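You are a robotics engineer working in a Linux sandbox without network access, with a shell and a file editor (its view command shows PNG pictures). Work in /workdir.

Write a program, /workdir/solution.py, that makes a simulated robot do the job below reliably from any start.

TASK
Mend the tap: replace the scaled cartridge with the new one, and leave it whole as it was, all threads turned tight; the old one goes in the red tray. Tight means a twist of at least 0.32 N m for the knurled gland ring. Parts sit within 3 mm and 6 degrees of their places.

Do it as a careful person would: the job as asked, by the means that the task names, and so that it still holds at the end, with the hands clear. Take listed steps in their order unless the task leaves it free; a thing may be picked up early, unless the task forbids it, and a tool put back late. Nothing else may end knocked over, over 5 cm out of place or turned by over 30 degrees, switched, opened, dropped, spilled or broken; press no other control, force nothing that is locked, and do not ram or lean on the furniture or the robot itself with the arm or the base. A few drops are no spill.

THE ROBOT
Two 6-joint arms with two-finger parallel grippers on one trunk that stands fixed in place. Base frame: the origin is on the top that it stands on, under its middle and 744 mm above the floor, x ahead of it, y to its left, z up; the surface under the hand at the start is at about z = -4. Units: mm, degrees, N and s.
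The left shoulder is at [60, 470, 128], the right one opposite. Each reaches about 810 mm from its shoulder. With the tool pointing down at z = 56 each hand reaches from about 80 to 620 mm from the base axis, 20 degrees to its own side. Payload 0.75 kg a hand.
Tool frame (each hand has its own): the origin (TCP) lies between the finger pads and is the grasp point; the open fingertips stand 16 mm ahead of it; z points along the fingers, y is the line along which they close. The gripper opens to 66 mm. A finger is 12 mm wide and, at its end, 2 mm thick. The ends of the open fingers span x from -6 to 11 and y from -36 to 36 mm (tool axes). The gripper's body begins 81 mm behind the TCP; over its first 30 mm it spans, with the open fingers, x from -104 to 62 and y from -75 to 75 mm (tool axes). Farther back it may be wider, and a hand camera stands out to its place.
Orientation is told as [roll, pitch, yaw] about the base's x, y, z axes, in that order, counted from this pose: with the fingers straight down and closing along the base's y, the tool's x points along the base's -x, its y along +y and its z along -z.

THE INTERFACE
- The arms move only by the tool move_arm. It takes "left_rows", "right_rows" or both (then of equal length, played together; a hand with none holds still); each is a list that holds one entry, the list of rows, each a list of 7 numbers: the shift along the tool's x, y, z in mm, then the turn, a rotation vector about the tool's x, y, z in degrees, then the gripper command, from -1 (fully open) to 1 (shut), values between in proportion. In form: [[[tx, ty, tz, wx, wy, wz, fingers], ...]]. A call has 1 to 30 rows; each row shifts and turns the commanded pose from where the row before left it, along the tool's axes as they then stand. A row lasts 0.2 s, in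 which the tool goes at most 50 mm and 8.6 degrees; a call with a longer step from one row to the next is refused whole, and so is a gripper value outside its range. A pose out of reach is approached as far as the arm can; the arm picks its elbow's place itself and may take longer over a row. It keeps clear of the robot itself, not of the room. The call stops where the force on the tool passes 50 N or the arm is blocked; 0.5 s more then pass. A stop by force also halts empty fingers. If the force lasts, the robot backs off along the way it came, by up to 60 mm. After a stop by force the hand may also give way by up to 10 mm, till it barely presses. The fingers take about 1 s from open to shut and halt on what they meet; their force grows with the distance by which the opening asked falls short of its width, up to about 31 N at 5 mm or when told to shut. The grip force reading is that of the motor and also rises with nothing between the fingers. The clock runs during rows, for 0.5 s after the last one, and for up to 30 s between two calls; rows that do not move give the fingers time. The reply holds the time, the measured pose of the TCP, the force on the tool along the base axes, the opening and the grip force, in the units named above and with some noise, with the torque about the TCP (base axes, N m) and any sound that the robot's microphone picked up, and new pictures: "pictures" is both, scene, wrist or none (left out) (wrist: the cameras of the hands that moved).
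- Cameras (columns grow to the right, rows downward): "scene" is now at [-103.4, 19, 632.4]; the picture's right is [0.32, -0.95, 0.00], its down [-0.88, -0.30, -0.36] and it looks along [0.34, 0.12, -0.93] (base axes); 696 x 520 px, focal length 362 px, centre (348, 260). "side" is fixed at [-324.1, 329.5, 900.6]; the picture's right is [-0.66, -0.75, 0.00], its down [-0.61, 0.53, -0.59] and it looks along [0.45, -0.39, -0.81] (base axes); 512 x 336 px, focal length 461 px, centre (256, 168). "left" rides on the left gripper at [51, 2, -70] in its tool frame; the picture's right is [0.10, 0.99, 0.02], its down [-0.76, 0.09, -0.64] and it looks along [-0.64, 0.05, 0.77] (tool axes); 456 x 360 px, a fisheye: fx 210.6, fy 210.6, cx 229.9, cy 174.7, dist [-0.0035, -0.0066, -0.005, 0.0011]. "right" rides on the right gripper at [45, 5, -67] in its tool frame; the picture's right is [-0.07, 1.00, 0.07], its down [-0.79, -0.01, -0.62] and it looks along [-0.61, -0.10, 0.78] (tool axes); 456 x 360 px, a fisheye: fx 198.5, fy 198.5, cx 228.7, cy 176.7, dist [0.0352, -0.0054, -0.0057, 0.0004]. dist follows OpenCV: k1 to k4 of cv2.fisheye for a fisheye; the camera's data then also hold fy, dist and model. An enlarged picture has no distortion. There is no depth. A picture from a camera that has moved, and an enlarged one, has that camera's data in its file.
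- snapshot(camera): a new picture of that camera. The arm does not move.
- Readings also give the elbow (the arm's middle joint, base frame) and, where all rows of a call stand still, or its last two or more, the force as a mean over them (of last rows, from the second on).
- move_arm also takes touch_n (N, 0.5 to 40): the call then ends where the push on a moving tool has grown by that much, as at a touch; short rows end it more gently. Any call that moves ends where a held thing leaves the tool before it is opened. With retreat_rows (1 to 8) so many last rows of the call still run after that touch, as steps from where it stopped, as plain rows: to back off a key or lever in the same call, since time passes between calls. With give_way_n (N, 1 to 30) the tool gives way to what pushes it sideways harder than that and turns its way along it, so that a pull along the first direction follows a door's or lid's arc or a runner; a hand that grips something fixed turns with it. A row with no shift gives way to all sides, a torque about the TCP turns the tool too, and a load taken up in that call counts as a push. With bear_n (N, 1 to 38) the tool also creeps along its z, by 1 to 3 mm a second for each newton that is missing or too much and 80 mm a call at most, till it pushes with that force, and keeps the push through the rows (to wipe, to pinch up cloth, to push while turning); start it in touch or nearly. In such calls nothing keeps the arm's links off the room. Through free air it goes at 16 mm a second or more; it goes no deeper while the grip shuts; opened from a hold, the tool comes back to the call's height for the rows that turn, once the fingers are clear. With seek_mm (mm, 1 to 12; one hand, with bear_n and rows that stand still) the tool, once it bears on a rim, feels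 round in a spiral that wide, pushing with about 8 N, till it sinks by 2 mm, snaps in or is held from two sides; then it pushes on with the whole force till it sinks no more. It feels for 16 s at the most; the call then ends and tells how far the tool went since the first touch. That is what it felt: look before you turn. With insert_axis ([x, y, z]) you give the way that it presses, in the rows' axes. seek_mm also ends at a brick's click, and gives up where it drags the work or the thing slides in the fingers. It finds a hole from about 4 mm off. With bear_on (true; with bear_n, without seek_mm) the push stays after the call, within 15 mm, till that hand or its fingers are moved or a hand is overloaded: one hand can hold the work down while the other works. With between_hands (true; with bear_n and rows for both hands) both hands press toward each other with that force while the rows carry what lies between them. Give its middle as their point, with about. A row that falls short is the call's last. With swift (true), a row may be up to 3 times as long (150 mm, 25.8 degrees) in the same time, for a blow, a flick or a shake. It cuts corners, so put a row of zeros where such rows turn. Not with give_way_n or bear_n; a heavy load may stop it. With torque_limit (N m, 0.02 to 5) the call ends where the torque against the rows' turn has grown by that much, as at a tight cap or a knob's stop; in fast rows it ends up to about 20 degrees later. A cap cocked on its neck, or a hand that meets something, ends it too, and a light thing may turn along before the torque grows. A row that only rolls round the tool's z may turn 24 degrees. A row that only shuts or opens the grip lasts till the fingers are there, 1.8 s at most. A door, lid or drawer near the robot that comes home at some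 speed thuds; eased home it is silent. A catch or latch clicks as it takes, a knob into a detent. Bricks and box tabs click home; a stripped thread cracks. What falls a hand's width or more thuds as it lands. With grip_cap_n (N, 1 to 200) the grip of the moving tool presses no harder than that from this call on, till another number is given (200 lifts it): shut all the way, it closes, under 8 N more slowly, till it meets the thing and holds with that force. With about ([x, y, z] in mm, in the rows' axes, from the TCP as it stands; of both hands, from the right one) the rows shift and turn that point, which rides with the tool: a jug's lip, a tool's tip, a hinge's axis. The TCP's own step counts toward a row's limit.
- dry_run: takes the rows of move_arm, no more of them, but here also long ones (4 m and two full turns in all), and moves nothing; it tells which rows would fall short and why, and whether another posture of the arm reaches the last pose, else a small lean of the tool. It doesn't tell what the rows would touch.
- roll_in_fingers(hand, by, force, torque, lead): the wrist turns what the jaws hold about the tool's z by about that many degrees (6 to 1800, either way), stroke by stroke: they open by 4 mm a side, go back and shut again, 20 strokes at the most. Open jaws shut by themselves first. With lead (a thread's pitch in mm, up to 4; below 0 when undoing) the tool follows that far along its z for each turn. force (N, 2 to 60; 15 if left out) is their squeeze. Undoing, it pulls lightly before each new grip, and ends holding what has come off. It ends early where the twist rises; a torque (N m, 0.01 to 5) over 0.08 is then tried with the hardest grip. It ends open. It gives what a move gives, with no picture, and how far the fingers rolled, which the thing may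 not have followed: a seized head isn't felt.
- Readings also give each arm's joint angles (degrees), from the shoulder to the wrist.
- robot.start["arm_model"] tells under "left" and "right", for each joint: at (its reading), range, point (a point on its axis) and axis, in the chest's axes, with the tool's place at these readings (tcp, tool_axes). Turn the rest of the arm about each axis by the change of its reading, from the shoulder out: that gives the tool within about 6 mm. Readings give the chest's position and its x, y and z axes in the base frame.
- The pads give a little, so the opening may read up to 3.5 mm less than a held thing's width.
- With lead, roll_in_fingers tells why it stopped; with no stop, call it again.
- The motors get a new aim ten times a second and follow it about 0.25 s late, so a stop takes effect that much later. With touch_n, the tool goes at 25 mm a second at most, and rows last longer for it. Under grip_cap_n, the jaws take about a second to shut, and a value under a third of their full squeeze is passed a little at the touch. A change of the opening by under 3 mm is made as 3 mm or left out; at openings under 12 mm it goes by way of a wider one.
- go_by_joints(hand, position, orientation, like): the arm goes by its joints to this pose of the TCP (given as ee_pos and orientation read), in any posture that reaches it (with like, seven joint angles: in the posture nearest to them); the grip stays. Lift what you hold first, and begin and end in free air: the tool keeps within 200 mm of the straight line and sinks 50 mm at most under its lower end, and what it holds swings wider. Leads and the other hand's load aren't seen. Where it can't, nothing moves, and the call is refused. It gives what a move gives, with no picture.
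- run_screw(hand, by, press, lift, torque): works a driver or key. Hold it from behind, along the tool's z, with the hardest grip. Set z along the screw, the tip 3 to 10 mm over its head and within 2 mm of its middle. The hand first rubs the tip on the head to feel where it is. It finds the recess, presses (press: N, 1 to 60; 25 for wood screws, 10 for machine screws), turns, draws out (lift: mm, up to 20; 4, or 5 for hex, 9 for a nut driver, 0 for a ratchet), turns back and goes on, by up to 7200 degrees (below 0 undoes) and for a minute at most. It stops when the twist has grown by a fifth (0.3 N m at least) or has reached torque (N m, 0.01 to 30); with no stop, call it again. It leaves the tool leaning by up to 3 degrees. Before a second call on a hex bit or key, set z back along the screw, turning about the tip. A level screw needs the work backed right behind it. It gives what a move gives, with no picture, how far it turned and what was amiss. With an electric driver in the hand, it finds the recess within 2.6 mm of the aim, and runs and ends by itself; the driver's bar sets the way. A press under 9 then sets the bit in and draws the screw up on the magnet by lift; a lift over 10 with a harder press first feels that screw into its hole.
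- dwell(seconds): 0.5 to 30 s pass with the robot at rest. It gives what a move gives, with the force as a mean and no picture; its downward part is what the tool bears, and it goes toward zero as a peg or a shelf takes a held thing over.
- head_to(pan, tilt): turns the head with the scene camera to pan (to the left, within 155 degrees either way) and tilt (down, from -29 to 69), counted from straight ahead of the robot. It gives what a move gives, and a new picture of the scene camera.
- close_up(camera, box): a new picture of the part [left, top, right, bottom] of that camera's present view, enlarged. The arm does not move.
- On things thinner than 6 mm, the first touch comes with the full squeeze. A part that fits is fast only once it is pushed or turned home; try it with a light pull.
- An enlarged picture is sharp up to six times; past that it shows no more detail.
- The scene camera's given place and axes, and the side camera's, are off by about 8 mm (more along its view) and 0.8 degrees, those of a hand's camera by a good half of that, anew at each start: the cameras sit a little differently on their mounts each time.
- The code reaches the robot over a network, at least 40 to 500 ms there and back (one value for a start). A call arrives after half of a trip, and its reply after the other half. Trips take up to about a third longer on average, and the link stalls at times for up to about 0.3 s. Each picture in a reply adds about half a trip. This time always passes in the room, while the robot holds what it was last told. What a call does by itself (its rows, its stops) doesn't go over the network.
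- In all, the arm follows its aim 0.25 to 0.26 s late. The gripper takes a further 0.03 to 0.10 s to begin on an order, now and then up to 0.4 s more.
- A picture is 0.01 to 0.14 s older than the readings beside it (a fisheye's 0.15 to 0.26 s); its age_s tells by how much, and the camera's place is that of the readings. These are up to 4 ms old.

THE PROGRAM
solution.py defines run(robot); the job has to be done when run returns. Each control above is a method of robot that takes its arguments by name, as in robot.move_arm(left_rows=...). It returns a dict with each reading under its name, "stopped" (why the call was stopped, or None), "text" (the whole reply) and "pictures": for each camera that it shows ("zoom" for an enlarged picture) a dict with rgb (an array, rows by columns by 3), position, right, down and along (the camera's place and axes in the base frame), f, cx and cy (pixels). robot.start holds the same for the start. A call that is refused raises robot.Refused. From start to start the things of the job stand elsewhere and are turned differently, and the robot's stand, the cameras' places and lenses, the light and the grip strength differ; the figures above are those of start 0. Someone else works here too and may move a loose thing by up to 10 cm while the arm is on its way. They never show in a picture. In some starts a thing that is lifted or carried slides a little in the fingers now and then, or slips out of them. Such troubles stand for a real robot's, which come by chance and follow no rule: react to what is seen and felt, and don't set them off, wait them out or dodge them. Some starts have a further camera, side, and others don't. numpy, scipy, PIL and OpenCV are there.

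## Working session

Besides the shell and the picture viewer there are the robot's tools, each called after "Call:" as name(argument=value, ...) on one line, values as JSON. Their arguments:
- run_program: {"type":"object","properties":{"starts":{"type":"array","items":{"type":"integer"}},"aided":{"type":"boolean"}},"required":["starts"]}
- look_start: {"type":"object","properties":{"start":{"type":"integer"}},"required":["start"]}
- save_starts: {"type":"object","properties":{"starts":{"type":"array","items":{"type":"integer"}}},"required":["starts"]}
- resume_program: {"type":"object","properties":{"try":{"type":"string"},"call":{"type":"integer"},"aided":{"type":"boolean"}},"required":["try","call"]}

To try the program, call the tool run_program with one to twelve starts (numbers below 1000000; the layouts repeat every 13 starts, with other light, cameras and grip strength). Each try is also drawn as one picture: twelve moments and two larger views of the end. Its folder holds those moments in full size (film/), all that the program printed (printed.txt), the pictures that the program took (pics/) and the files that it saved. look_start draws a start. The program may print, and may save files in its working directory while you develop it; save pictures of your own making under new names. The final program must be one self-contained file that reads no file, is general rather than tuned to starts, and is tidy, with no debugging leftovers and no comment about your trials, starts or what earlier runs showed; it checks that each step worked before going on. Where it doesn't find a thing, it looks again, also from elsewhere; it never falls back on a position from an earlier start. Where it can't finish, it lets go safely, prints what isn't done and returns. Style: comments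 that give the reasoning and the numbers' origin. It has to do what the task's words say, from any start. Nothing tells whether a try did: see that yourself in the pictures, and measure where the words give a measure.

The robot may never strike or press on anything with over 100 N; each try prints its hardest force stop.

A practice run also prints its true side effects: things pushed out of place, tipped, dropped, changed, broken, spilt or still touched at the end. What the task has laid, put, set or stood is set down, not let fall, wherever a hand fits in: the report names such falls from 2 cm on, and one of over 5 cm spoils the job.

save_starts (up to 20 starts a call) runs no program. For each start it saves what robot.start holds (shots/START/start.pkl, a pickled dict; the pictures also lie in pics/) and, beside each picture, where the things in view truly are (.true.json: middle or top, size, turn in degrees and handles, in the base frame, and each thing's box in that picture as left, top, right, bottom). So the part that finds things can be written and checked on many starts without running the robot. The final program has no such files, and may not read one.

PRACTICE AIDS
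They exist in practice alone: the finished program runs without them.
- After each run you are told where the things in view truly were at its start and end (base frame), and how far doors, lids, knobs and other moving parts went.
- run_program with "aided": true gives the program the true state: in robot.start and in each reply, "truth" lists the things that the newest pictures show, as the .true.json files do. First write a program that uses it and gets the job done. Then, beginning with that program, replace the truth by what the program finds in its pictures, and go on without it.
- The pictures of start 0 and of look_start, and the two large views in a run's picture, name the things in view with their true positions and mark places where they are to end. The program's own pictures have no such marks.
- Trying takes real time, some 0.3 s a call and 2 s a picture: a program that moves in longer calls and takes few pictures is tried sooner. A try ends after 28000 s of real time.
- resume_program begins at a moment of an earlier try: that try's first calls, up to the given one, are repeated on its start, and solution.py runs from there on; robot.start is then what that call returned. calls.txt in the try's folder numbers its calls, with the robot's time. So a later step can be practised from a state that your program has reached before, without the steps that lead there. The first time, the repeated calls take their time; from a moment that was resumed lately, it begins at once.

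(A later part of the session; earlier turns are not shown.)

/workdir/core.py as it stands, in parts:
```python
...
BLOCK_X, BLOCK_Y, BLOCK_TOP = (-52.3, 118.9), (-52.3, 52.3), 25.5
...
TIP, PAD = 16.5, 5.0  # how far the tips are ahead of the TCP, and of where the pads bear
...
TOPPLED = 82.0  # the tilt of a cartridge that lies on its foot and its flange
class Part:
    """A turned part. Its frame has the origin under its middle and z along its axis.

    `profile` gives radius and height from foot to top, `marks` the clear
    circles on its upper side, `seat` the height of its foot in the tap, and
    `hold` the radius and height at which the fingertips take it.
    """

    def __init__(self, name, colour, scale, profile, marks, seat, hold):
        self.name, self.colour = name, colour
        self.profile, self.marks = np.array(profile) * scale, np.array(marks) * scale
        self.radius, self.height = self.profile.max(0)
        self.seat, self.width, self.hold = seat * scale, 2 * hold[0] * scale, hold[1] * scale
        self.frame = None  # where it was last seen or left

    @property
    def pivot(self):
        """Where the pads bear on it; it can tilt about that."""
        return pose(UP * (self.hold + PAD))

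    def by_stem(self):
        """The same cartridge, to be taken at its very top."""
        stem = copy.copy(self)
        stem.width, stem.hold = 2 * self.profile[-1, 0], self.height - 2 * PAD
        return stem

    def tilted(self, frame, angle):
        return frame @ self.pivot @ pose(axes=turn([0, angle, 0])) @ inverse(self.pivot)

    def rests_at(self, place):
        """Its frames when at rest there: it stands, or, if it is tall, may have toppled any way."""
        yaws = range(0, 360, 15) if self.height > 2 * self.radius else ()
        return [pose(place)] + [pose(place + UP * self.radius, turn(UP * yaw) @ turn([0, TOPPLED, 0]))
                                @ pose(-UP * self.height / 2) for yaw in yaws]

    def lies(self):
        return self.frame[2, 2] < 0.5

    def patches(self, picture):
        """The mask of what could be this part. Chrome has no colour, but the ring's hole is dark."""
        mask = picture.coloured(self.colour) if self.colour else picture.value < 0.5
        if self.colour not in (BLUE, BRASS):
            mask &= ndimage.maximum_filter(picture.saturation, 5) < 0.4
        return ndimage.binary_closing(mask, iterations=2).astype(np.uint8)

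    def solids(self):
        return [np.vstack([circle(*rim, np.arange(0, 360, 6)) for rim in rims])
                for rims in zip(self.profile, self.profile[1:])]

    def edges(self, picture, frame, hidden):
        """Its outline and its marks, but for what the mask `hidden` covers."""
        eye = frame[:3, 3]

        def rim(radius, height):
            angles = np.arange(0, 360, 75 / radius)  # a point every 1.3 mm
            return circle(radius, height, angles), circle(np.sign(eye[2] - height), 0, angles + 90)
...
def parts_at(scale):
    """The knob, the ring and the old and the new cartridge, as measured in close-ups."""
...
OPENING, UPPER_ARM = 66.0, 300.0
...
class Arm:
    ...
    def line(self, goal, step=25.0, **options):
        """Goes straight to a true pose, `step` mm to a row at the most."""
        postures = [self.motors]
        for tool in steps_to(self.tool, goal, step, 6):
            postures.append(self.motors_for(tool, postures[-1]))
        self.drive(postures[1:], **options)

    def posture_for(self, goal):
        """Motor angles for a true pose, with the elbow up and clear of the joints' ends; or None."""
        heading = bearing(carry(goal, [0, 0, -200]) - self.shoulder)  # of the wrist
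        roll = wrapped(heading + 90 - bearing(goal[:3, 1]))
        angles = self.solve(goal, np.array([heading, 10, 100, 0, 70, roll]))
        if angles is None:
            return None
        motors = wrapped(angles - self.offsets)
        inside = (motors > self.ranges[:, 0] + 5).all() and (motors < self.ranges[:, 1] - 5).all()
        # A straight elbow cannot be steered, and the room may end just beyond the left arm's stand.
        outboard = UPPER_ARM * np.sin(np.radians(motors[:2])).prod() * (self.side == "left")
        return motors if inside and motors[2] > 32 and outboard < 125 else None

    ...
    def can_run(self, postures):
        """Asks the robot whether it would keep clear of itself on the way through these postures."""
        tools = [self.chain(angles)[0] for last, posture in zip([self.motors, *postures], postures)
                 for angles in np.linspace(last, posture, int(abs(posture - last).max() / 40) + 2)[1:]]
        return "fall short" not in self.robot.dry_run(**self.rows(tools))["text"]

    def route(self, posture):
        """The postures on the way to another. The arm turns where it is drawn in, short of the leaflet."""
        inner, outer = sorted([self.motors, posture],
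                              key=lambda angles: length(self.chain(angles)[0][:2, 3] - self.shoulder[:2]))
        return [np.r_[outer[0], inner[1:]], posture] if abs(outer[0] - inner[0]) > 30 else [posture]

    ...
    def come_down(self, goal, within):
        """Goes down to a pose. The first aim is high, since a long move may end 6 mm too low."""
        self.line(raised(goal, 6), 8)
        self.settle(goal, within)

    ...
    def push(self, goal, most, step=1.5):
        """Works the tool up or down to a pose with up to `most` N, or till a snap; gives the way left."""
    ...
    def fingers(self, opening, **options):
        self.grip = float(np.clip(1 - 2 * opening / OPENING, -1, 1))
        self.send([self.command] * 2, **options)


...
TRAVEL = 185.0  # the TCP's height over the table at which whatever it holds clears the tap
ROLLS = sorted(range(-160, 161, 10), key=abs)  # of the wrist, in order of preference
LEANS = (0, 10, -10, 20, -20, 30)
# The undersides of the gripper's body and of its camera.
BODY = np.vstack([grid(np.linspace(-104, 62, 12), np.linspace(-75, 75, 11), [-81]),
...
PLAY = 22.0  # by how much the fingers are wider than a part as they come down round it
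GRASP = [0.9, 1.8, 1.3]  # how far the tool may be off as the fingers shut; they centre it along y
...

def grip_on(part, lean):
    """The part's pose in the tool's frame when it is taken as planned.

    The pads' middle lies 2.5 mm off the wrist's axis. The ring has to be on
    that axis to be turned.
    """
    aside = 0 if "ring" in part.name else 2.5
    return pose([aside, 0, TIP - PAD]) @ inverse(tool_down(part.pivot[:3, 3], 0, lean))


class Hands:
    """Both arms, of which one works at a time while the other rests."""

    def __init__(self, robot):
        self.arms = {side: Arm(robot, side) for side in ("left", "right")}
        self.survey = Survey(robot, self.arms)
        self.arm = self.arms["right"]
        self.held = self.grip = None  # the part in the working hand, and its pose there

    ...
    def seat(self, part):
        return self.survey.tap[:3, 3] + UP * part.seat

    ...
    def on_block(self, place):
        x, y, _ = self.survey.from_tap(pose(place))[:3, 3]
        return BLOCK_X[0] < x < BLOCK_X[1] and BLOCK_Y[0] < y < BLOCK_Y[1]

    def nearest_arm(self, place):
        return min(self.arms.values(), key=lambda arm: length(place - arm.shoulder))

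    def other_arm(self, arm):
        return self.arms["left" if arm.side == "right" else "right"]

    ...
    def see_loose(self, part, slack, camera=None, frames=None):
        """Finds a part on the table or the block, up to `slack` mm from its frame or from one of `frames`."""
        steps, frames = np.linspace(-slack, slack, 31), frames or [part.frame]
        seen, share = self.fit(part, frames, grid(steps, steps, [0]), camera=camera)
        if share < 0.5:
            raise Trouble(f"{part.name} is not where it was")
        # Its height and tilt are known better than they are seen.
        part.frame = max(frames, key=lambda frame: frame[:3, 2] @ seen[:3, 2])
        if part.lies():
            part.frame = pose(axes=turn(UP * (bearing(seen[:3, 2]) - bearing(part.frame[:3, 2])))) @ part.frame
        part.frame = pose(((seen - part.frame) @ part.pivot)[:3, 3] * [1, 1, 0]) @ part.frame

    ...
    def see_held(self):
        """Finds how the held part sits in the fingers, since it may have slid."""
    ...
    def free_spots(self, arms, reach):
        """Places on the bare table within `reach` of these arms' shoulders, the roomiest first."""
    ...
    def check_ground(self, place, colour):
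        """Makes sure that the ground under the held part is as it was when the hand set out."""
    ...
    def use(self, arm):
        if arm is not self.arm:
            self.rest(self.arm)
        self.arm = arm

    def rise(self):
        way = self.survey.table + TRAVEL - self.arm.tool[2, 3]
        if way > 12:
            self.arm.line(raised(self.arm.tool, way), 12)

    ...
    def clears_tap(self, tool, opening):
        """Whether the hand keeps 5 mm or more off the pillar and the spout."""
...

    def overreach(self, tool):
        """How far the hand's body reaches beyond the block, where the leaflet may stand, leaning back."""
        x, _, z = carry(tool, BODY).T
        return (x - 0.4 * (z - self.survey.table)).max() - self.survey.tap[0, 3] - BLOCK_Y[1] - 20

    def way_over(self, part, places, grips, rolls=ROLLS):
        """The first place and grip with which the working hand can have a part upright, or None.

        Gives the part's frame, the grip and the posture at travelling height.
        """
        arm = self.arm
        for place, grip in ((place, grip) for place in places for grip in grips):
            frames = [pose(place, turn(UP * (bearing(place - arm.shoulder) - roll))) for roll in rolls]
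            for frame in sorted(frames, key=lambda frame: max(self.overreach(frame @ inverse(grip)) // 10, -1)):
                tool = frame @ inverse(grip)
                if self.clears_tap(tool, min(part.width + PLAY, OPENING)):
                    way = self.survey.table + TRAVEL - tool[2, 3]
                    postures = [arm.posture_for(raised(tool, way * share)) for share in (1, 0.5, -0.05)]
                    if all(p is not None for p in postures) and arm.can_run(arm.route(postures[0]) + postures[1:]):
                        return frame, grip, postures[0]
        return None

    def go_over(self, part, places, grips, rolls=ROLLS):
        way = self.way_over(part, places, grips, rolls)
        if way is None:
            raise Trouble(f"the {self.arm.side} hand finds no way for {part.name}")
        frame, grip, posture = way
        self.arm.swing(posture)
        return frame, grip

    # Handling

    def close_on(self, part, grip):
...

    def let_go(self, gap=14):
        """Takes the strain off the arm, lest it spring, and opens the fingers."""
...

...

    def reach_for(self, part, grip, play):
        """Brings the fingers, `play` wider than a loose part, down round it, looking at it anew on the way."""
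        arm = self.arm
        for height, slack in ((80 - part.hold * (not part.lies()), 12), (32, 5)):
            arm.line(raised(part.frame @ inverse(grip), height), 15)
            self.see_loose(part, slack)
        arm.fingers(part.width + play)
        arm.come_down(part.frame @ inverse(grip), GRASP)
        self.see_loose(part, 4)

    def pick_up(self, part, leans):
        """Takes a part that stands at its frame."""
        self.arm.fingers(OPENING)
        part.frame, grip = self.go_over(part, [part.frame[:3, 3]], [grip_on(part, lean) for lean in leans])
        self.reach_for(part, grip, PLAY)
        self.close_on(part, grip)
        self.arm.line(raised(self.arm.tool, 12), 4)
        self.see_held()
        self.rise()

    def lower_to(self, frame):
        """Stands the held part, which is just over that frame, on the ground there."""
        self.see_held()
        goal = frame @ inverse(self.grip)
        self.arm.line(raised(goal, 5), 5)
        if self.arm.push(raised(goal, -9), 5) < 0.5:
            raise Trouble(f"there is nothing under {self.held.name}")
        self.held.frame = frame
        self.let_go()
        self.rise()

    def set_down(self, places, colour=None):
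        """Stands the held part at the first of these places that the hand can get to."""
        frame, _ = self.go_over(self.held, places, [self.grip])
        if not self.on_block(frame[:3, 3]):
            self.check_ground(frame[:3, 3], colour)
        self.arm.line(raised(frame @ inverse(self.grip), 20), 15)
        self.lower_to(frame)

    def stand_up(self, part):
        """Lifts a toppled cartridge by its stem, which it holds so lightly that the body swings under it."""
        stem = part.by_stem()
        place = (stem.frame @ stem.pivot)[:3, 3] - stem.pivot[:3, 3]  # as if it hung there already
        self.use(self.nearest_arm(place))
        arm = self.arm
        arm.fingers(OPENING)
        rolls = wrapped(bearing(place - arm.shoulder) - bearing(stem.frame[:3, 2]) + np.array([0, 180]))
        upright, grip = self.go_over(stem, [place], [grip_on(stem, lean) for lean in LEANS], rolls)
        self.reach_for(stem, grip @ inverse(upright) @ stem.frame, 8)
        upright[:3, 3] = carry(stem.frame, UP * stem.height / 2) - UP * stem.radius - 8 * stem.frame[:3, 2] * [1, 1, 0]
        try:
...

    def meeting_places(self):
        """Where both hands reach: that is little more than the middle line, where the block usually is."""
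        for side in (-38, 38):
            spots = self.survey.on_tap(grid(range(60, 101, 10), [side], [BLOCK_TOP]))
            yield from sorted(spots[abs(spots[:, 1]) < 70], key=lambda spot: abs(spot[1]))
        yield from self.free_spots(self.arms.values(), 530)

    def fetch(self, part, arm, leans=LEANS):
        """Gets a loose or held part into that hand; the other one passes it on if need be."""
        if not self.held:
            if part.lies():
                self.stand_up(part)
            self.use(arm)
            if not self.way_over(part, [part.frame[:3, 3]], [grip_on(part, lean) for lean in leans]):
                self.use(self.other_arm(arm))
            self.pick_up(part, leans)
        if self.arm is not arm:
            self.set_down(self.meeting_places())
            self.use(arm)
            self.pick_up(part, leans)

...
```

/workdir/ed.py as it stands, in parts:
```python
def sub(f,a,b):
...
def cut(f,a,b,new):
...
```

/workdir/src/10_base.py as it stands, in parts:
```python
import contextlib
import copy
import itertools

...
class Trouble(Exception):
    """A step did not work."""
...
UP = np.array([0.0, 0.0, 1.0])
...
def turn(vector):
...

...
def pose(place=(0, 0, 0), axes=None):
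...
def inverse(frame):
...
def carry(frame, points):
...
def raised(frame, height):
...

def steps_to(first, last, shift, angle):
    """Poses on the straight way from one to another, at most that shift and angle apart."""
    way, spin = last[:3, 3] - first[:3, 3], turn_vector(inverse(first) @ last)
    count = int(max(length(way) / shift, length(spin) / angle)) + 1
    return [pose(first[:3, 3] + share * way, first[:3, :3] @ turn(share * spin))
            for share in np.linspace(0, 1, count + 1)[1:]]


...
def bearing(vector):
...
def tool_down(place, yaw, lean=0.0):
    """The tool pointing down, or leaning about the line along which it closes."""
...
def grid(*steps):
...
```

```bash
cd /workdir && cat src/70_job.py; cat dev.py; cat build.sh ed.py
```

```text
# ---------------------------------------------------------------- the job

STROKE = 150.0  # the wrist rolls from this angle to its negative; its ends are at 175
THREAD = 7.5  # how far the ring rises till it is off its thread
TIGHT = 0.55  # N m as read: the 0.32 asked for, the wrist's friction of up to 0.1 and a margin
TRIES = 5  # for each step


class Job(Hands):
    """The steps. Each can begin anew from whatever a failed try has left."""

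    def look_round(self):
        survey = self.survey
        for arm in self.arms.values():
            self.rest(arm)
            arm.by_joints(arm.command, arm.motors)
        survey.find_tap()
        near = self.nearest_arm(survey.tap[:3, 3])
        # Views as distance short of the tap, height, roll and lean.
        for arm, views in ((self.other_arm(near), [(60, 220, 0, -20), (110, 200, 70, 0)]),
                           (near, [(0, 230, 60, 0), (0, 185, -70, 0), (0, 180, 60, 0)])):
            self.use(arm)
            heading = bearing(survey.tap[:3, 3] - arm.shoulder)
            tap_seen, fingers_seen = False, survey.sight_fingers(arm, 0.95)
            for back, height, roll, lean in views:
                place = survey.on_tap(UP * height) - circle(back, 0, [heading])[0]
                posture = arm.posture_for(tool_down(place, heading - roll, lean))
                if posture is not None and arm.can_run(arm.route(posture)):
                    arm.swing(posture)
                    fingers_seen = fingers_seen or survey.sight_fingers(arm, 0.9)
                    tap_seen |= survey.sight(arm.side, with_knob=True, rough=True)
            # Against something dark a part of the fingers' outline is lost; at a pinch that will do.
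            if not (tap_seen and (fingers_seen or survey.sight_fingers(arm, 0.7))):
                raise Trouble(f"the {arm.side} hand's camera does not make out the tap and the fingers")
        self.knob, self.ring, self.old, self.new = parts_at(survey.scale)
        for part in (self.knob, self.ring, self.old):
            part.frame = pose(self.seat(part))

    def is_off(self, part):
        """Whether a part stands somewhere off the tap."""
        left_in_tap = part.frame is not None and self.at_tap(part.frame)
        return not left_in_tap and self.find(part)

    def take_off(self, part, release):
        spots = self.free_spots([self.nearest_arm(self.seat(part))], 400)
        if not self.held:
            if self.is_off(part):
                return
            release()
        self.set_down(spots)

    def pull_knob(self):
        self.take_off(self.knob, lambda: self.lift_off(self.grasp_in_tap(self.knob), 18))

    def undo_ring(self):
        self.take_off(self.ring, self.unscrew)

    def on_axis(self, height):
        """The tool as it is rolled, on the tap's axis, with the held part `height` over its seat."""
        tool = self.arm.tool
        return pose([*self.survey.tap[:2, 3], tool[2, 3] + height - self.height()], tool[:3, :3])

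    def regrip_ring(self, roll):
        self.see_held()
        self.ring.frame[:3, 3] = self.seat(self.ring) + UP * max(self.height(), 0)
        self.let_go()
        self.arm.roll_to(roll, 22)
        grip = grip_on(self.ring, 0)
        self.arm.settle(self.ring.frame @ inverse(grip), GRASP)
        self.close_on(self.ring, grip)

    def unscrew(self):
        """Turns the ring till a light pull lifts it; that takes about four turns."""
        self.grasp_in_tap(self.ring, [STROKE])
        arm = self.arm
        for _ in range(10):
            arm.roll_to(STROKE - 20, 5)
            arm.roll_to(-STROKE, 20)
            if self.height() > THREAD / 2:
                tool = arm.tool
                if arm.push(raised(tool, 6), 8, 2) < 3:
                    return self.lift_off(self.on_axis(0), 27)
                arm.line(tool, load=0)
            self.regrip_ring(STROKE)
        raise Trouble("the gland ring does not come free")

    def draw_old(self):
        """Works the old cartridge up till its seal is free, 22 mm over its seat.

        The seal may hold as hard as the pads do, so a plain pull could slip
        off. Rocked, it walks out under a light pull; but the pads walk up its
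        neck too, and then go down for a new grip while the seal holds it.
        """
        seated = self.grasp_in_tap(self.old)
        arm, old = self.arm, self.old
        gripped_at, lead, rocked = self.height(), 6, False
        for _ in range(40):
            before = self.height()
            if before > 26:
                return self.lift_off(raised(seated, arm.tool[2, 3] - seated[2, 3] - before), 38)
            if rocked and gripped_at + 7 < before < 18:
                gripped_at = self.press_flange(3)
                old.frame[2, 3] = self.seat(old)[2] + gripped_at
                self.close_on(old, self.grip)
                continue
            arm.line(raised(seated, arm.tool[2, 3] - seated[2, 3] + lead), 2, load=0)
            if self.height() < before + 2:
                arm.rock(old.frame[:3, 0] * 9)
                rocked = True
            if self.height() < before + 2:
                lead = min(lead + 2, 14)
        raise Trouble("the old cartridge does not come loose")

    def bin_old(self):
        spot, filled = self.see_tray()
        if not filled:
            if not (self.held or self.is_off(self.old)):
                self.draw_old()
            self.fetch(self.old, self.nearest_arm(spot))
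            self.set_down([spot], RED)
            self.check_tray()

    def check_tray(self):
        if not self.see_tray()[1]:
            raise Trouble("the old cartridge is not in the tray")

    def bring(self, part, height, leans=LEANS, rolls=ROLLS):
        """Gets a part onto the tap's axis, held; gives the tool's pose for the part at its seat."""
        if not (self.held or self.is_off(part)):
            return self.grasp_in_tap(part, rolls)
        self.fetch(part, self.nearest_arm(self.seat(part)), leans)
        return self.offer(height, rolls)

    def insert_new(self):
        """Pushes the new cartridge home, no harder than its seal needs.

        The pads may slide down its neck, so the fingertips feel for the last of the way.
        """
        seated = self.bring(self.new, 34)
        self.feel_in(seated, 19)
        if self.height() > 2:
            self.arm.push(raised(seated, 2), 70, 2.5)
        if self.press_flange(70) > 1.5:
            raise Trouble("the new cartridge does not go home")
        self.arm.fingers(self.new.width + PLAY)
        self.rise()

    def tighten(self):
        """Turns on in small steps; whether the twist then reaches its mark."""
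        twists = [0.0]
        while len(twists) < 25 and twists[-1] < TIGHT:
            self.arm.send([self.arm.command @ pose(axes=turn(UP * 3))])
            twists.append(self.arm.torque[2])
        # Pads that slip short of the mark have still done enough if they keep up 0.44 N m.
        return twists[-1] >= TIGHT or np.median(twists[-9:]) > 0.44

    def screw_ring(self):
        self.bring(self.ring, 30, [0], [-STROKE])
        for _ in range(12):
            if self.height() > THREAD - 2:  # a light push helps the thread to catch
                self.arm.push(self.on_axis(2), 6)
            self.arm.roll_to(STROKE, 10, torque_limit=0.2)
            stiff = self.arm.stopped or self.arm.torque[2] > 0.25
            self.regrip_ring(-STROKE)
            if stiff and self.tighten():
                break
        else:
            raise Trouble("the gland ring does not come tight")
        self.see_held()
        height = self.height()
        self.let_go()
        self.rise()
        if height > 2.5:
            self.unscrew()
            raise Trouble("the gland ring binds short of its seat")

    def push_knob(self):
        """Slides the knob onto the stem and presses on its top, since the pads would slip, till it snaps."""
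        seated = self.bring(self.knob, 19)
        arm, knob = self.arm, self.knob
        self.feel_in(seated, 0)
        self.let_go()
        top = self.tips_at(knob, knob.seat + knob.height)
        arm.line(raised(top, 16), 8)
        if "snap" not in arm.last_sound:
            arm.fingers(8)
            arm.settle(raised(top, 7), [2, 2, 3])
            arm.push(raised(top, -5), 60, 2.5)
        self.rise()
        if "snap" not in arm.last_sound:
            raise Trouble("the knob does not snap home")

    def recover(self):
        """Gets the working hand up and clear. A part that is well into the tap is left there."""
        part = self.held
        if part and not self.still_held():
            part.frame = None
            self.let_go()
        elif part and self.at_tap(self.arm.tool) and self.height() < 10:
            self.let_go()
        self.rise()

    def withdraw(self):
        if self.held:
            self.set_down(self.free_spots([self.arm], 400))
        self.rest(self.arm)


STEPS = [("find the tap", Job.look_round),
         ("take the knob off", Job.pull_knob),
         ("take the gland ring off", Job.undo_ring),
         ("put the old cartridge in the red tray", Job.bin_old),
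         ("fit the new cartridge", Job.insert_new),
         ("screw the gland ring tight", Job.screw_ring),
         ("press the knob on", Job.push_knob),
         ("leave the old cartridge in the red tray", Job.check_tray)]


def succeeds(robot, job, step):
    for _ in range(TRIES):
        try:
            step(job)
            return True
        except (Trouble, robot.Refused) as trouble:
            print("Trouble:", trouble)
            with contextlib.suppress(Trouble, robot.Refused):
                job.recover()
    return False


def run(robot):
    job = Job(robot)
    undone = list(itertools.dropwhile(lambda step: succeeds(robot, job, step[1]), STEPS))
    if not succeeds(robot, job, Job.withdraw):
        undone.append(("get the hands clear", None))
    print("Not done: " + "; ".join(name for name, _ in undone) if undone else "The tap is mended.")


# ---- DEV ONLY
import pickle, time, traceback, io, zlib, base64
LOG = []
OUT = []
SV = []
JOB = []
BASE = globals().get('BASE', 0)
np.set_printoptions(precision=2, suppress=True, linewidth=200)
def say(*a):
    OUT.append(f"[{len(LOG)-1}] " + " ".join(str(round(float(x), 2)) if isinstance(x, (float, np.floating)) else str(x) for x in a))
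def truth():
    for e in LOG[::-1]:
        if e['r'].get('truth'):
            return {t['name']: t for t in e['r']['truth'][::-1]}
    return {}
def saytruth():
    if truth(): say('TRUTH', *[f"{n.split()[0]}:{t.get('centre') or t.get('top')} y{t['yaw']:.0f} t{t.get('tilt')}".replace('.0','') for n, t in truth().items() if n not in ('leaflet','red tray')])
class P(pickle.Pickler):
    def persistent_id(s, o):
        if isinstance(o, Spy): return 'robot'
        if isinstance(o, np.ndarray) and o.size > 50000: return ('a', o.shape)
        if isinstance(o, type) and globals().get(o.__name__) is o and o.__module__ == Spy.__module__: return ('c', o.__name__)
def freeze():
    b = io.BytesIO(); P(b).dump(JOB[0] if JOB else SV[0]); return zlib.compress(b.getvalue())
def thaw(robot):
    class U(pickle.Unpickler):
        def persistent_load(s, p):
            return robot if p == 'robot' else np.zeros(p[1], np.uint8) if p[0] == 'a' else globals()[p[1]]
    o = U(io.BytesIO(zlib.decompress(base64.b64decode(STATE)))).load()
    if isinstance(o, Survey): SV.append(o)
    else: JOB.append(o); SV.append(o.survey)
    return o
def mark(name=''):
    if SV: LOG[-1]['state'] = freeze()
    if name: say('=====', name); LOG[-1]['step'] = name
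class Spy:
    def __init__(s, robot):
        s._r = robot; s.start = robot.start; s.Refused = robot.Refused
        LOG.extend([dict(n='none', k={}, r={'pictures': {}})] * BASE)
        LOG.append(dict(n='start', k={}, r=robot.start))
    def __getattr__(s, n):
        def f(**k):
            try: r = getattr(s._r, n)(**k)
            except s.Refused as e:
                say('REFUSED', n, e); raise
            LOG.append(dict(n=n, k=k, r=r))
            return r
        return f
_note = Arm.note
def note(s, reply):
    _note(s, reply)
    T = s.tool; e = Rotation.from_matrix(T[:3, :3] @ FINGERS_DOWN).as_euler('xyz', degrees=True)
    ex = [l for l in reply['text'].split('\n') if not l.startswith(('left_', 'right_', 'chest', 'head', 'clock', 'left joints', 'right joints', 'stops so far'))]
    say('   ', s.side[0], 't', reply['clock'], T[:3, 3].round(1), e.round(1), 'F', s.force, 'Tz', s.torque[2], 'w', s.width, s.squeeze, *ex)
Arm.note = note
_send = Arm.send
def send(s, *a, **k):
    o = _send(s, *a, **k)
    if not JOB: mark()
    return o
Arm.send = send
_pinit = Picture.__init__
def pinit(s, data, frame):
    _pinit(s, data, frame); s.index = len(LOG) - 1
    if LOG:
        LOG[-1]['frame'] = frame
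        if SV: LOG[-1].update(tap=SV[0].tap, scale=SV[0].scale, tools={k: a.tool for k, a in SV[0].arms.items()}, widths={k: a.width for k, a in SV[0].arms.items()}, told={k: a.told_mount for k, a in SV[0].arms.items()})
Picture.__init__ = pinit
_sinit = Survey.__init__
def sinit(s, *a):
    _sinit(s, *a); SV.append(s)
Survey.__init__ = sinit
_fe = fit_edges
def fit_edges(picture, image, edges_from, frame, *a, **k):
    o = _fe(picture, image, edges_from, frame, *a, **k)
    d = o[0] @ inverse(frame); who = traceback.extract_stack()[-2].name
    at = [0, 0, 100] if who == 'sight_tap' else [0, 0, 0]
    if who.startswith('sight'): say('   fit', who, 'share', o[2], 'moved', carry(d, at) - at, turn_vector(d))
    LOG[picture.index].setdefault('draw', []).append((picture.pixels(edges_from(o[0])[0], o[0]), o[2]))
    return o
_jf = Hands.fit
def jfit(s, part, frames, shifts, spreads=None, camera=None):
    o = _jf(s, part, frames, shifts, spreads, camera); frame = max(frames, key=lambda f: f[:3, 2] @ o[0][:3, 2]) if not spreads else frames[0]
    d = inverse(frame) @ o[0]; key = {'the old cartridge': 'scaled', 'the new cartridge': 'new'}.get(part.name, part.name.split()[-1])
    t = [t for t in LOG[-1]['r'].get('truth') or [] if key in t['name']]
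    say('   SEE', traceback.extract_stack()[-2].name[4:], key, 'share', o[1], 'moved', d[:3, 3], turn_vector(d)[:2], 'centre', carry(o[0], UP * part.height / 2).round(1), 'tilt %.1f' % np.degrees(np.arccos(min(1, o[0][2, 2]))), *[(t['centre'], t['tilt']) for t in t])
    LOG[-1]['see'] = (part.name, frame, o[0], o[1], list(spreads or STANDING), s.arm.side)
    return o
Hands.fit = jfit
_succeeds = succeeds
def succeeds(robot, job, step):
    names = [s.__name__ for _, s in STEPS] + ['withdraw']
    if names.index(step.__name__) < names.index(globals().get('STEP') or names[0]): return True
    def wrapped_step(job):
        mark(step.__name__)
        try: step(job)
        except Trouble as e:
            say('TROUBLE', e, [f.name for f in traceback.extract_tb(e.__traceback__)][1:5]); print(len(LOG) - 1, step.__name__, end=' '); raise
        finally: saytruth()
    return _succeeds(robot, job, wrapped_step)
_jinit = Hands.__init__
def jinit(s, robot):
    if 'STATE' in globals():
        s.__dict__.update(thaw(robot).__dict__); JOB.clear()
    else: _jinit(s, robot)
    JOB.append(s)
Hands.__init__ = jinit
TRIES = globals().get('DEVTRIES', 4)
_run = run
def run(robot):
    t0 = time.process_time()
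    try: _run(Spy(robot))
    except Exception:
        say(traceback.format_exc()); print(traceback.format_exc().strip().split('\n')[-1][-150:], [l for l in OUT if '=====' in l][-1:])
    finally:
        if SV: say('survey', SV[0].tap[:3, 3], SV[0].scale * 100, *np.split(SV[0].unknowns, [5, 11, 17, 23, 29])[1:])
        say('cpu', time.process_time() - t0)
        open('out.txt', 'w').write('\n'.join(OUT) + '\n'); pickle.dump(LOG, open('log.pkl', 'wb'))
#!/bin/bash
# build.sh -> final solution;  build.sh dev [x.py [RUN CALL]] -> with logging (an experiment's run, a resumed state)
cd /workdir
: > tmp/state.py
if [ -n "$3" ]; then python3 -c "
import pickle,base64
L=pickle.load(open('$3/log.pkl','rb'));print('BASE=${5:-$4}');print('STATE=',base64.b64encode(L[$4]['state']));print('STEP=',repr(L[$4].get('step')))" > tmp/state.py; fi
if [ -z "$1" ]; then cat src/*.py > solution.py; else cat src/*.py $2 tmp/state.py dev.py > solution.py; fi
python3 -c "import ast;ast.parse(open('solution.py').read())"; cat src/*.py > core.py
def sub(f,a,b):
    f='/workdir/'+f; s=open(f).read(); assert s.count(a)==1,(f,s.count(a),a); open(f,'w').write(s.replace(a,b))
def cut(f,a,b,new):
    f='/workdir/'+f; s=open(f).read(); i=s.index(a); j=s.index(b,i); open(f,'w').write(s[:i]+new+s[j:])
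H,J,A,S,P,T,PIC='src/60_hands.py','src/70_job.py','src/40_arm.py','src/50_survey.py','src/35_parts.py','src/30_tapfit.py','src/20_picture.py'
```

```bash
cd /workdir && ls runs/033_start125 runs/036_start106 | head -40; rm -f tmp/a.png; python3 -c "
import cv2,numpy as np,glob
a=cv2.imread('start0/pics/000_scene.png');b=cv2.imread('start0/pics/000_side.png')
b=cv2.resize(b,None,fx=520/336,fy=520/336)
cv2.imwrite('tmp/a.png',np.hstack([a,b[:520]]))"; cat st.py; cat refit.py; cat tune3.py; cat show.sh steps.sh
```

```text
runs/033_start125:
calls.txt
film
film.png
log.pkl
out.txt
pics
printed.txt
solution.py

runs/036_start106:
calls.txt
film
film.png
log.pkl
out.txt
pics
printed.txt
solution.py
import pickle,io,zlib,numpy as np,core
from core import *
np.set_printoptions(precision=2,suppress=True,linewidth=200)
def thaw(b):
    class U(pickle.Unpickler):
        def persistent_load(s,p): return None if p=='robot' else np.zeros(p[1],np.uint8) if p[0]=='a' else getattr(core,p[1])
    return U(io.BytesIO(zlib.decompress(b))).load()
def log(run):
    import glob
    return pickle.load(open(sorted(glob.glob(f'/workdir/runs/{run}*/log.pkl'))[0] if '/' not in run else run+'/log.pkl','rb'))
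from tune import *
import sys,glob
KEY={'the old cartridge':'scaled','the new cartridge':'new','the knob':'knob','the gland ring':'ring'}
def collect(runs):
    D=[]
    for d in runs:
        L=log(d);n=int(d.split('start')[1])
        t0=[t for t in L[0]['r']['truth'] if 'foot_top_z' in t and ('tray' in t['name'] or 'new' in t['name'])][0]['foot_top_z'][0]
        tt=np.array([*truetap(n%13)[:2],t0])
        for i,e in enumerate(L):
            if 'see' in e and e['see'][3]>0.3:
                name,f0,f1,sh,sp,side=e['see'][:6];cam=e['k']['camera']
                pic=Picture(e['r']['pictures']['zoom'],e['frame'])
                hid=np.zeros(pic.value.shape,np.uint8)
                if cam!='scene': hid=cv2.dilate(pic.covered([carry(e['tools'][cam],s) for s in finger_solids(e['widths'][cam])]),np.ones((13,13),np.uint8))
                t=tr(L,i,KEY[name])
                D.append(dict(tool=e['tools'][side],tap=e['tap'],l=f'{n}:{i}',name=name,pic=pic,hid=hid,f0=f0,f1=f1,sh=sh,sp=sp,scale=e['scale'],cam=cam,true=np.array(t['centre'])+e['tap'][:3,3]-tt,tilt=t['tilt'],neartap=length(f1[:2,3]-e['tap'][:2,3])<25,kind='scene' if cam=='scene' else 'stand' if sp[2]<1 else 'held'))
    return D
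def refit(d,part):
    pic,hid=d['pic'],d['hid'];F=inverse(d['f0'])@pic.frame
    st=np.arange(-6,6.1,.5);s2=np.linspace(-12,12,31)
    F=shift_onto(pic,pic.rgb,part.edges(pic,F,hid),F,grid(st,[0],st) if d['kind']=='held' else grid(s2,s2,[0]),4)
    F,_,sh=fit_edges(pic,pic.rgb,lambda f:part.edges(pic,f,hid),F,d['sp'],(10,7,5))
    return pic.frame@inverse(F),sh,F
if __name__=='__main__':
    D=collect(sorted(glob.glob('runs/030_*')));R={}
    for d in D:
        part=[p for p in parts_at(d['scale']) if p.name==d['name']][0]
        Q,sh,F=refit(d,part);d['F']=F;d['part']=part;d['sh2']=sh
        toward=unit((d['pic'].frame[:3,3]-Q[:3,3])*[1,1,0])
        er=carry(Q,UP*part.height/2)-d['true']
        R.setdefault((KEY[d['name']],d['kind'],d['neartap']),[]).append([d['sh'],sh,er@toward,er[2],np.degrees(Q[:3,2]@toward)])
    for k,v in sorted(R.items()):
        v=np.array(v);print(*k,len(v),'min',v.min(0)[:2],'mean',v.mean(0),'sd',v.std(0)[2:])
    W=sorted(D,key=lambda d:d['sh2'])[:8]
    mont([draw(d['pic'],d['pic'].pixels(d['part'].edges(d['pic'],d['F'],d['hid'])[0],d['F'])) for d in W],'tmp/a.png',4,.75,[d['l']+' %.2f'%d['sh2'] for d in W])
from refit import *
name=sys.argv[1]
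def make(p,scale):
    if name=='ring': pr=[(p[4],p[5]),(p[4],p[0]),(p[1],p[2])];mk=[(p[3],p[2]),(p[4],p[0])]
    if name=='cart': pr=[(p[0],p[11]),(p[0],p[2]),(p[9],p[2]),(p[9],p[3]),(p[4],p[3]),(p[4],p[5]),(p[6],p[5]),(p[6],p[7]),(p[8],p[10])];mk=[(p[8],p[10]),(p[1],p[12])]
    return Part('',None,scale,pr,mk,0,(1,1))
p=np.array({'ring':[14.2,21.3,16,10.2,22.8,0]}.get(name,[11.2,8.8,28.5,31.7,9.3,46,3.65,61.3,2.9,14.8,62.5,0,46.5]))
D=[d for d in collect(sorted(glob.glob('runs/030_*'))) if name in d['name'] and d['sh']>.44]
for d in D: d['F']=inverse(d['f1'] if d['kind']=='held' else pose([*d['f1'][:2,3],d['f0'][2,3]]))@d['pic'].frame
p0=p.copy()
for it in range(7):
    A=np.eye(len(p))*30;b=(p0-p)*30;S={}
    for d in D:
        pic,hid,F=d['pic'],d['hid'],d['F'];part=make(p,d['scale'])
        sp=np.array([3,3,.5,.05,.05,.01]) if d['kind']!='held' else np.array([3,3,3,1,1,.01])
        if d['kind']=='scene': sp[2]=.01
        F,inf,sh=fit_edges(pic,pic.rgb,lambda f:part.edges(pic,f,hid),F,sp,(10,7,5) if it==0 else (5,));d['F']=F
        Q=pic.frame@inverse(F);S.setdefault(d['kind']+str(d['neartap']),[]).append([sh,carry(Q,UP*31.25*d['scale'] if name=='cart' else UP*8)[2]-d['true'][2]])
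        if sh<.4: continue
        pts,tg=part.edges(pic,F,hid);px,nm=edge_normals(pic,pts,tg,F);fo,st=nearby_edges(pic.rgb,px,nm,7)
        r=((fo-px)*nm).sum(1);w=(st>.025)/(1+(r/2)**2)
        rz=np.c_[length(pts[:,:2]),pts[:,2]];allr=np.vstack([part.profile,part.marks])
        k=length(rz[:,None]-allr).argmin(1);onrim=length(rz-allr[k])<1e-6
        k=np.where(onrim,k,abs(rz[:,:1]-part.profile[:,0]).argmin(1))
        J=[]
        for j in range(len(p)):
            q=make(p+.01*np.eye(len(p))[j],d['scale']);dd=(np.vstack([q.profile,q.marks])-allr)[k]
            J.append(((pic.pixels(pts+np.c_[unit(pts[:,:2])*dd[:,:1],dd[:,1]*onrim],F)-px)*nm).sum(1)/.01)
        J=np.array(J).T;K=np.array([((pic.pixels(pts,nudge(.01*a)@F)-px)*nm).sum(1)/.01 for a in np.eye(6)]).T
        M=np.diag(w)-(K*w[:,None])@np.linalg.inv(K.T*w@K+np.diag(1/sp**2))@(K.T*w)
        A+=J.T@M@J;b+=J.T@M@r
    p=p+np.linalg.solve(A,b)
    if it%2==0: print(p)
for k,v in S.items(): print(k,np.min(v,0)[0].round(2),np.mean(v,0),np.std(v,0))
#!/bin/bash
# show.sh RUN FROM TO : compact log lines between two call numbers
awk -F'[][]' -v a=$2 -v b=$3 '$2>=a && $2<=b' runs/$1*/out.txt | tr -s ' ' | sed 's/\[ /[/g; s/ t [0-9.]* / /' | cut -c1-${4:-170}
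#!/bin/bash
# steps.sh RUN STEP : call range of a step
grep "=====" runs/$1*/out.txt | tr -d '[]' | awk -v s=$2 '$3==s && !a {a=$1} a && $3!=s && !b {b=$1} END{print a, b?b:9999}'
```

View /workdir/tmp/a.png

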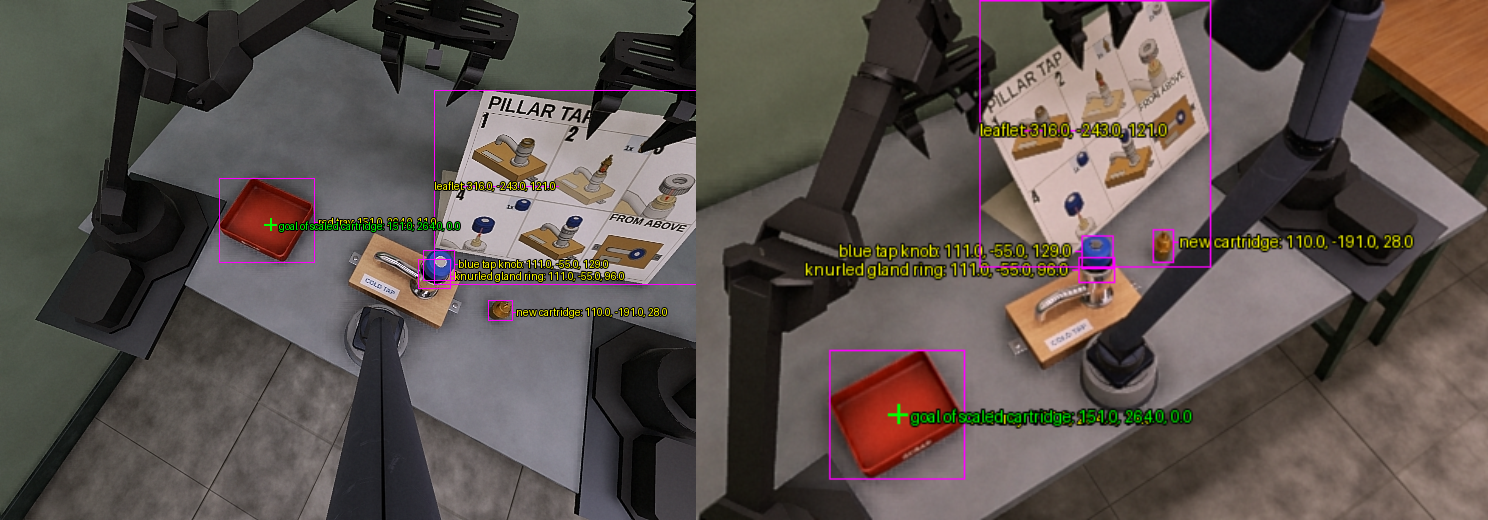

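```bash
cd /workdir && rm -rf src_037 && cp -r src src_037 && grep -l "has changed" runs/03[1-7]*/out.txt; cat > q.py <<'EOF'
from ed import *
sub('src/10_base.py','import copy\n','')
cut(P,'    `profile` gives radius','    def patches','''    `profile` gives radius and height from foot to top, `marks` the clear
    circles on its upper side, `seat` the height of its foot in the tap, and
    `hold` the radius and height at which the fingertips take it as it stands.
    """

    def __init__(self, name, colour, scale, profile, marks, seat, hold):
        self.name, self.colour, self.seat = name, colour, seat * scale
        self.profile, self.marks = np.array(profile) * scale, np.array(marks) * scale
        self.radius, self.height = self.profile.max(0)
        # Lying, it is taken at its top, which is clear of whatever it has rolled against.
        self.holds = np.array(hold) * scale, self.profile[-1] - [0, 2 * PAD]
        # Its frame when it lies over the origin with its top toward -x.
        self.toppled = pose(UP * self.radius, turn(UP * 180) @ turn([0, TOPPLED, 0])) @ pose(-UP * self.height / 2)
        self.frame = None  # where it was last seen or left

    @property
    def lies(self):
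        return self.frame is not None and bool(self.frame[2, 2] < 0.5)

    @property
    def attitude(self):
        return self.toppled if self.lies else np.eye(4)

    @property
    def width(self):
        return 2 * self.holds[self.lies][0]

    @property
    def hold(self):
        return self.holds[self.lies][1]

    @property
    def pivot(self):
        """Where the pads bear on it; it can tilt about that."""
        return pose(UP * (self.hold + PAD))

    def tilted(self, frame, angle):
        return frame @ self.pivot @ pose(axes=turn([0, angle, 0])) @ inverse(self.pivot)

    def rests_at(self, place):
        """Its frames when at rest there: it stands, or, if it is tall, may have toppled any way."""
        yaws = range(0, 360, 15) if self.height > 2 * self.radius else ()
        return [pose(place)] + [pose(place, turn(UP * yaw)) @ self.toppled for yaw in yaws]

''')
cut(H,'def grip_on','class Hands','''def grip_on(part, lean, yaw=0):
    """The pose in the tool's frame of the ground under a part that is taken as planned.

    The pads' middle lies 2.5 mm off the wrist's axis. The ring has to be on
    that axis to be turned.
    """
    aside = 0 if "ring" in part.name else 2.5
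    return pose([aside, 0, TIP - PAD]) @ inverse(tool_down((part.attitude @ part.pivot)[:3, 3], yaw, lean))


''')
cut(H,'# The undersides','PLAY =','''# The undersides of the gripper's body and of its camera, and the wrist.
BODY = np.vstack([grid(np.linspace(-104, 62, 12), np.linspace(-75, 75, 11), [-81]),
                  grid([35, 57, 80], [-25, 0, 25], [-55]), grid([-45, 45], [-45, 45], [-250])])
''')
sub(H,'        if part.lies():\n            part.frame = pose(axes','        if part.lies:\n            part.frame = pose(axes')
cut(H,'    def overreach','    def go_over','''    def overreach(self, tool):
        """By how many centimetres the hand reaches beyond the block, where the leaflet may stand, leaning back."""
        x, _, z = carry(tool, BODY).T
        return max(((x - 0.4 * (z - self.survey.table)).max() - self.survey.tap[0, 3] - BLOCK_Y[1]) // 10, 1)

    def way_over(self, part, places, grips, rolls=ROLLS):
        """The first place and grip with which the working hand can have a part at rest, or None.

        Gives the frame of the ground under the part, the grip and the posture at travelling height.
        """
        arm = self.arm
        for place, grip in ((place, grip) for place in places for grip in grips):
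            frames = [pose(place, turn(UP * (bearing(place - arm.shoulder) - roll))) for roll in rolls]
            for frame in sorted(frames, key=lambda frame: self.overreach(frame @ inverse(grip))):
                tool = frame @ inverse(grip)
                if self.clears_tap(tool, min(part.width + PLAY, OPENING)):
                    way = self.survey.table + TRAVEL - tool[2, 3]
                    postures = [arm.posture_for(raised(tool, way * share)) for share in (1, 0.5, -0.05)]
                    if all(p is not None for p in postures) and arm.can_run(arm.route(postures[0]) + postures[1:]):
                        return frame, grip, postures[0]
        return None

    def holds_on(self, part, leans):
        """The place, grips and rolls with which a loose part might be taken."""
        ground = part.frame @ inverse(part.attitude)
        if not part.lies:
            return [ground[:3, 3]], [grip_on(part, lean) for lean in leans], ROLLS
        grips = [grip_on(part, *way) for lean in leans for way in ((lean, 180), (-lean, 0))]
        grips.sort(key=lambda grip: self.overreach(ground @ inverse(grip)))
        return [ground[:3, 3]], grips, [bearing(ground[:3, 3] - self.arm.shoulder) - bearing(ground[:3, 0])]

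''')
cut(H,'    def reach_for','    def meeting_places','''    def pick_up(self, part, leans):
        """Takes a loose part, looking at it anew on the way down."""
        arm = self.arm
        arm.fingers(part.width + PLAY)
        part.frame, grip = (frame @ part.attitude for frame in self.go_over(part, *self.holds_on(part, leans)))
        for height, slack in ((80 - part.hold * (not part.lies), 12), (32, 5)):
            arm.line(raised(part.frame @ inverse(grip), height), 15)
            self.see_loose(part, slack)
        if part.lies:
            arm.fingers(part.width + 8)  # then they are no wider than its flange
        arm.come_down(part.frame @ inverse(grip), GRASP)
        self.see_loose(part, 4)
        self.close_on(part, grip)
        arm.line(raised(arm.tool, 12), 4)
        self.see_held()
        self.rise()

    def set_down(self, places, colour=None, rolls=ROLLS):
        """Stands the held part at the first of these places that the hand can get to; held across, it is laid."""
        arm, part = self.arm, self.held
        attitude = part.toppled if self.grip[2, 2] > -0.5 else np.eye(4)
        ground, grip = self.go_over(part, places, [self.grip @ inverse(attitude)], rolls)
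        if not self.on_block(ground[:3, 3]):
            self.check_ground(ground[:3, 3], colour)
        arm.line(raised(ground @ inverse(grip), 20), 15)
        self.see_held()
        goal = ground @ attitude @ inverse(self.grip)
        arm.line(raised(goal, 5), 5)
        if arm.push(raised(goal, -7 - part.hold), 5) < 0.5:
            raise Trouble(f"there is nothing under {part.name}")
        part.frame = ground @ attitude
        self.let_go()
        self.rise()

    def stand_up(self, part):
        """Stands up a cartridge if it has toppled.

        The hand takes it leaning 32 degrees one way and sets it down leaning
        50 the other way, from behind, where there is nothing; thus its body
        stays 30 mm over the table both times. Where there is no room to lean
        the cartridge is first laid elsewhere.
        """
        for _ in range(3):
            if not part.lies:
                return
            if not self.held:
                self.use(self.nearest_arm(part.frame[:3, 3]))
                self.pick_up(part, (32, 0, 20, -20))
            from_behind = -np.sign(self.arm.shoulder[1]) * np.array([90, 70, 110])
            self.set_down(self.free_spots([self.arm], 400), rolls=from_behind)
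        raise Trouble(f"{part.name} has toppled")

''')
cut(H,'            if part.lies():\n                self.stand_up','            self.pick_up(part, leans)\n        if self.arm is not arm','''            self.use(arm)
            if not self.way_over(part, *self.holds_on(part, leans)):
                self.stand_up(part)
                self.use(self.other_arm(arm))
''')
sub(J,'        self.fetch(part, self.nearest_arm(self.seat(part)), leans)','        self.stand_up(part)\n        self.fetch(part, self.nearest_arm(self.seat(part)), leans)')
sub(A,'''        # A straight elbow cannot be steered,''','''        # A straight elbow or wrist cannot be steered,''')
sub(A,'motors[2] > 32 and outboard','motors[2] > 32 and motors[4] > 15 and outboard')
EOF
python3 q.py; grep -n "lies()\|spun\|lower_to\|reach_for\|by_stem" src/*.py; for r in 033_start127 033_start125 033_start129 033_start132 036_start106; do echo $r; grep "=====\|TROUBLE" runs/$r/out.txt | tr '\n' ' ' | cut -c1-700; echo; done
```

```text
runs/036_start106/out.txt
runs/037_start106/out.txt
src/10_base.py:59:def spun(frame, angle, about):
033_start127
[0] ===== look_round [24] ===== pull_knob [68] ===== undo_ring [157] ===== bin_old [255] ===== insert_new [273] TROUBLE stopped in row 6 (right hand): the held thing left the tool; the commanded pose is now the measured one ['insert_new', 'bring', 'fetch', 'pick_up'] [276] ===== insert_new [297] TROUBLE the fingers missed the new cartridge ['insert_new', 'bring', 'grasp_in_tap', 'close_on'] [300] ===== insert_new [319] TROUBLE the fingers missed the new cartridge ['insert_new', 'bring', 'grasp_in_tap', 'close_on'] [322] ===== withdraw 

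033_start125
[0] ===== look_round [24] ===== pull_knob [65] ===== undo_ring [170] ===== bin_old [231] TROUBLE stopped in row 6 (left hand): the held thing left the tool; the commanded pose is now the measured one ['bin_old', 'fetch', 'pick_up', 'rise'] [234] ===== bin_old [257] TROUBLE the fingers missed the old cartridge ['bin_old', 'draw_old', 'grasp_in_tap', 'close_on'] [260] ===== bin_old [285] TROUBLE the fingers missed the old cartridge ['bin_old', 'draw_old', 'grasp_in_tap', 'close_on'] [288] ===== withdraw 

033_start129
[0] ===== look_round [24] ===== pull_knob [67] ===== undo_ring [140] ===== bin_old [223] ===== insert_new [241] TROUBLE stopped in row 10 (right hand): the held thing left the tool; the commanded pose is now the measured one ['insert_new', 'bring', 'fetch', 'pick_up'] [244] ===== insert_new [264] TROUBLE the fingers missed the new cartridge ['insert_new', 'bring', 'grasp_in_tap', 'close_on'] [267] ===== insert_new [286] TROUBLE the fingers missed the new cartridge ['insert_new', 'bring', 'grasp_in_tap', 'close_on'] [289] ===== withdraw 

033_start132
[0] ===== look_round [24] ===== pull_knob [64] ===== undo_ring [147] ===== bin_old [221] TROUBLE stopped in row 7 (left hand): the held thing left the tool; the commanded pose is now the measured one ['bin_old', 'fetch', 'pick_up', 'rise'] [224] ===== bin_old [255] TROUBLE the fingers missed the old cartridge ['bin_old', 'draw_old', 'grasp_in_tap', 'close_on'] [258] ===== bin_old [289] TROUBLE the fingers missed the old cartridge ['bin_old', 'draw_old', 'grasp_in_tap', 'close_on'] [292] ===== withdraw 

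036_start106
[0] ===== look_round [24] ===== pull_knob [72] ===== undo_ring [168] ===== bin_old [234] TROUBLE stopped in row 7 (left hand): the held thing left the tool; the commanded pose is now the measured one ['bin_old', 'fetch', 'pick_up', 'rise'] [237] ===== bin_old [269] TROUBLE there is nothing under the old cartridge ['bin_old', 'fetch', 'stand_up', 'lower_to'] [270] ===== bin_old [276] TROUBLE the place for the old cartridge has changed ['bin_old', 'set_down', 'check_ground'] [276] ===== bin_old [281] TROUBLE the place for the old cartridge has changed ['bin_old', 'set_down', 'check_ground'] [281] ===== withdraw [286] TROUBLE the place for the old cartridge has changed ['withdraw', 'set_down', 
```

```bash
cd /workdir && cat > q.py <<'EOF'
from ed import *
cut('src/10_base.py','def spun','def steps_to','')
sub('dev.py',"JOB.clear()\n","""JOB.clear()
        if hasattr(s, 'knob'):
            for k, p in zip(('knob', 'ring', 'old', 'new'), parts_at(s.survey.scale)):
                o = getattr(s, k); p.frame = o.frame; setattr(s, k, p)
                if s.held is o: s.held = p
        for a in s.arms.values(): a.__dict__.setdefault('last_sound', '')
""")
EOF
python3 q.py; ./build.sh dev "" runs/033_start127 276
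```

```text
(no output)
```

Call:
resume_program(try="033_start127", call=276, aided=true)

```text
start 127: the program ran to its end; ended at 958 s after 313 calls; force stops 0; side effects: none; picture: runs/038_start127/film.png
truly, at the start (base frame, mm): new cartridge middle [98.0, -253.0, 26.0], turned -66.0 degrees; knurled gland ring middle [139.0, -104.0, 92.0], turned -123.0 degrees; blue tap knob middle [139.0, -104.0, 122.0], turned -86.0 degrees; red tray top [125.0, 226.0, -1.0], turned -115.0 degrees; leaflet middle [437.0, -69.0, 131.0], turned -69.0 degrees
truly, at the end (base frame, mm): new cartridge middle [139.0, -105.0, 93.0], turned -68.0 degrees; knurled gland ring middle [139.0, -104.0, 91.0], turned 145.0 degrees; blue tap knob middle [139.0, -104.0, 122.0], turned -157.0 degrees; scaled cartridge middle [121.0, 223.0, 30.0], turned -89.0 degrees; red tray top [125.0, 226.0, -1.0], turned -115.0 degrees; red tray middle [125.0, 226.0, 11.0], turned -115.0 degrees; leaflet middle [437.0, -69.0, 131.0], turned -69.0 degrees
522 push_knob Trouble: the knob is not where it was
The tap is mended.
```

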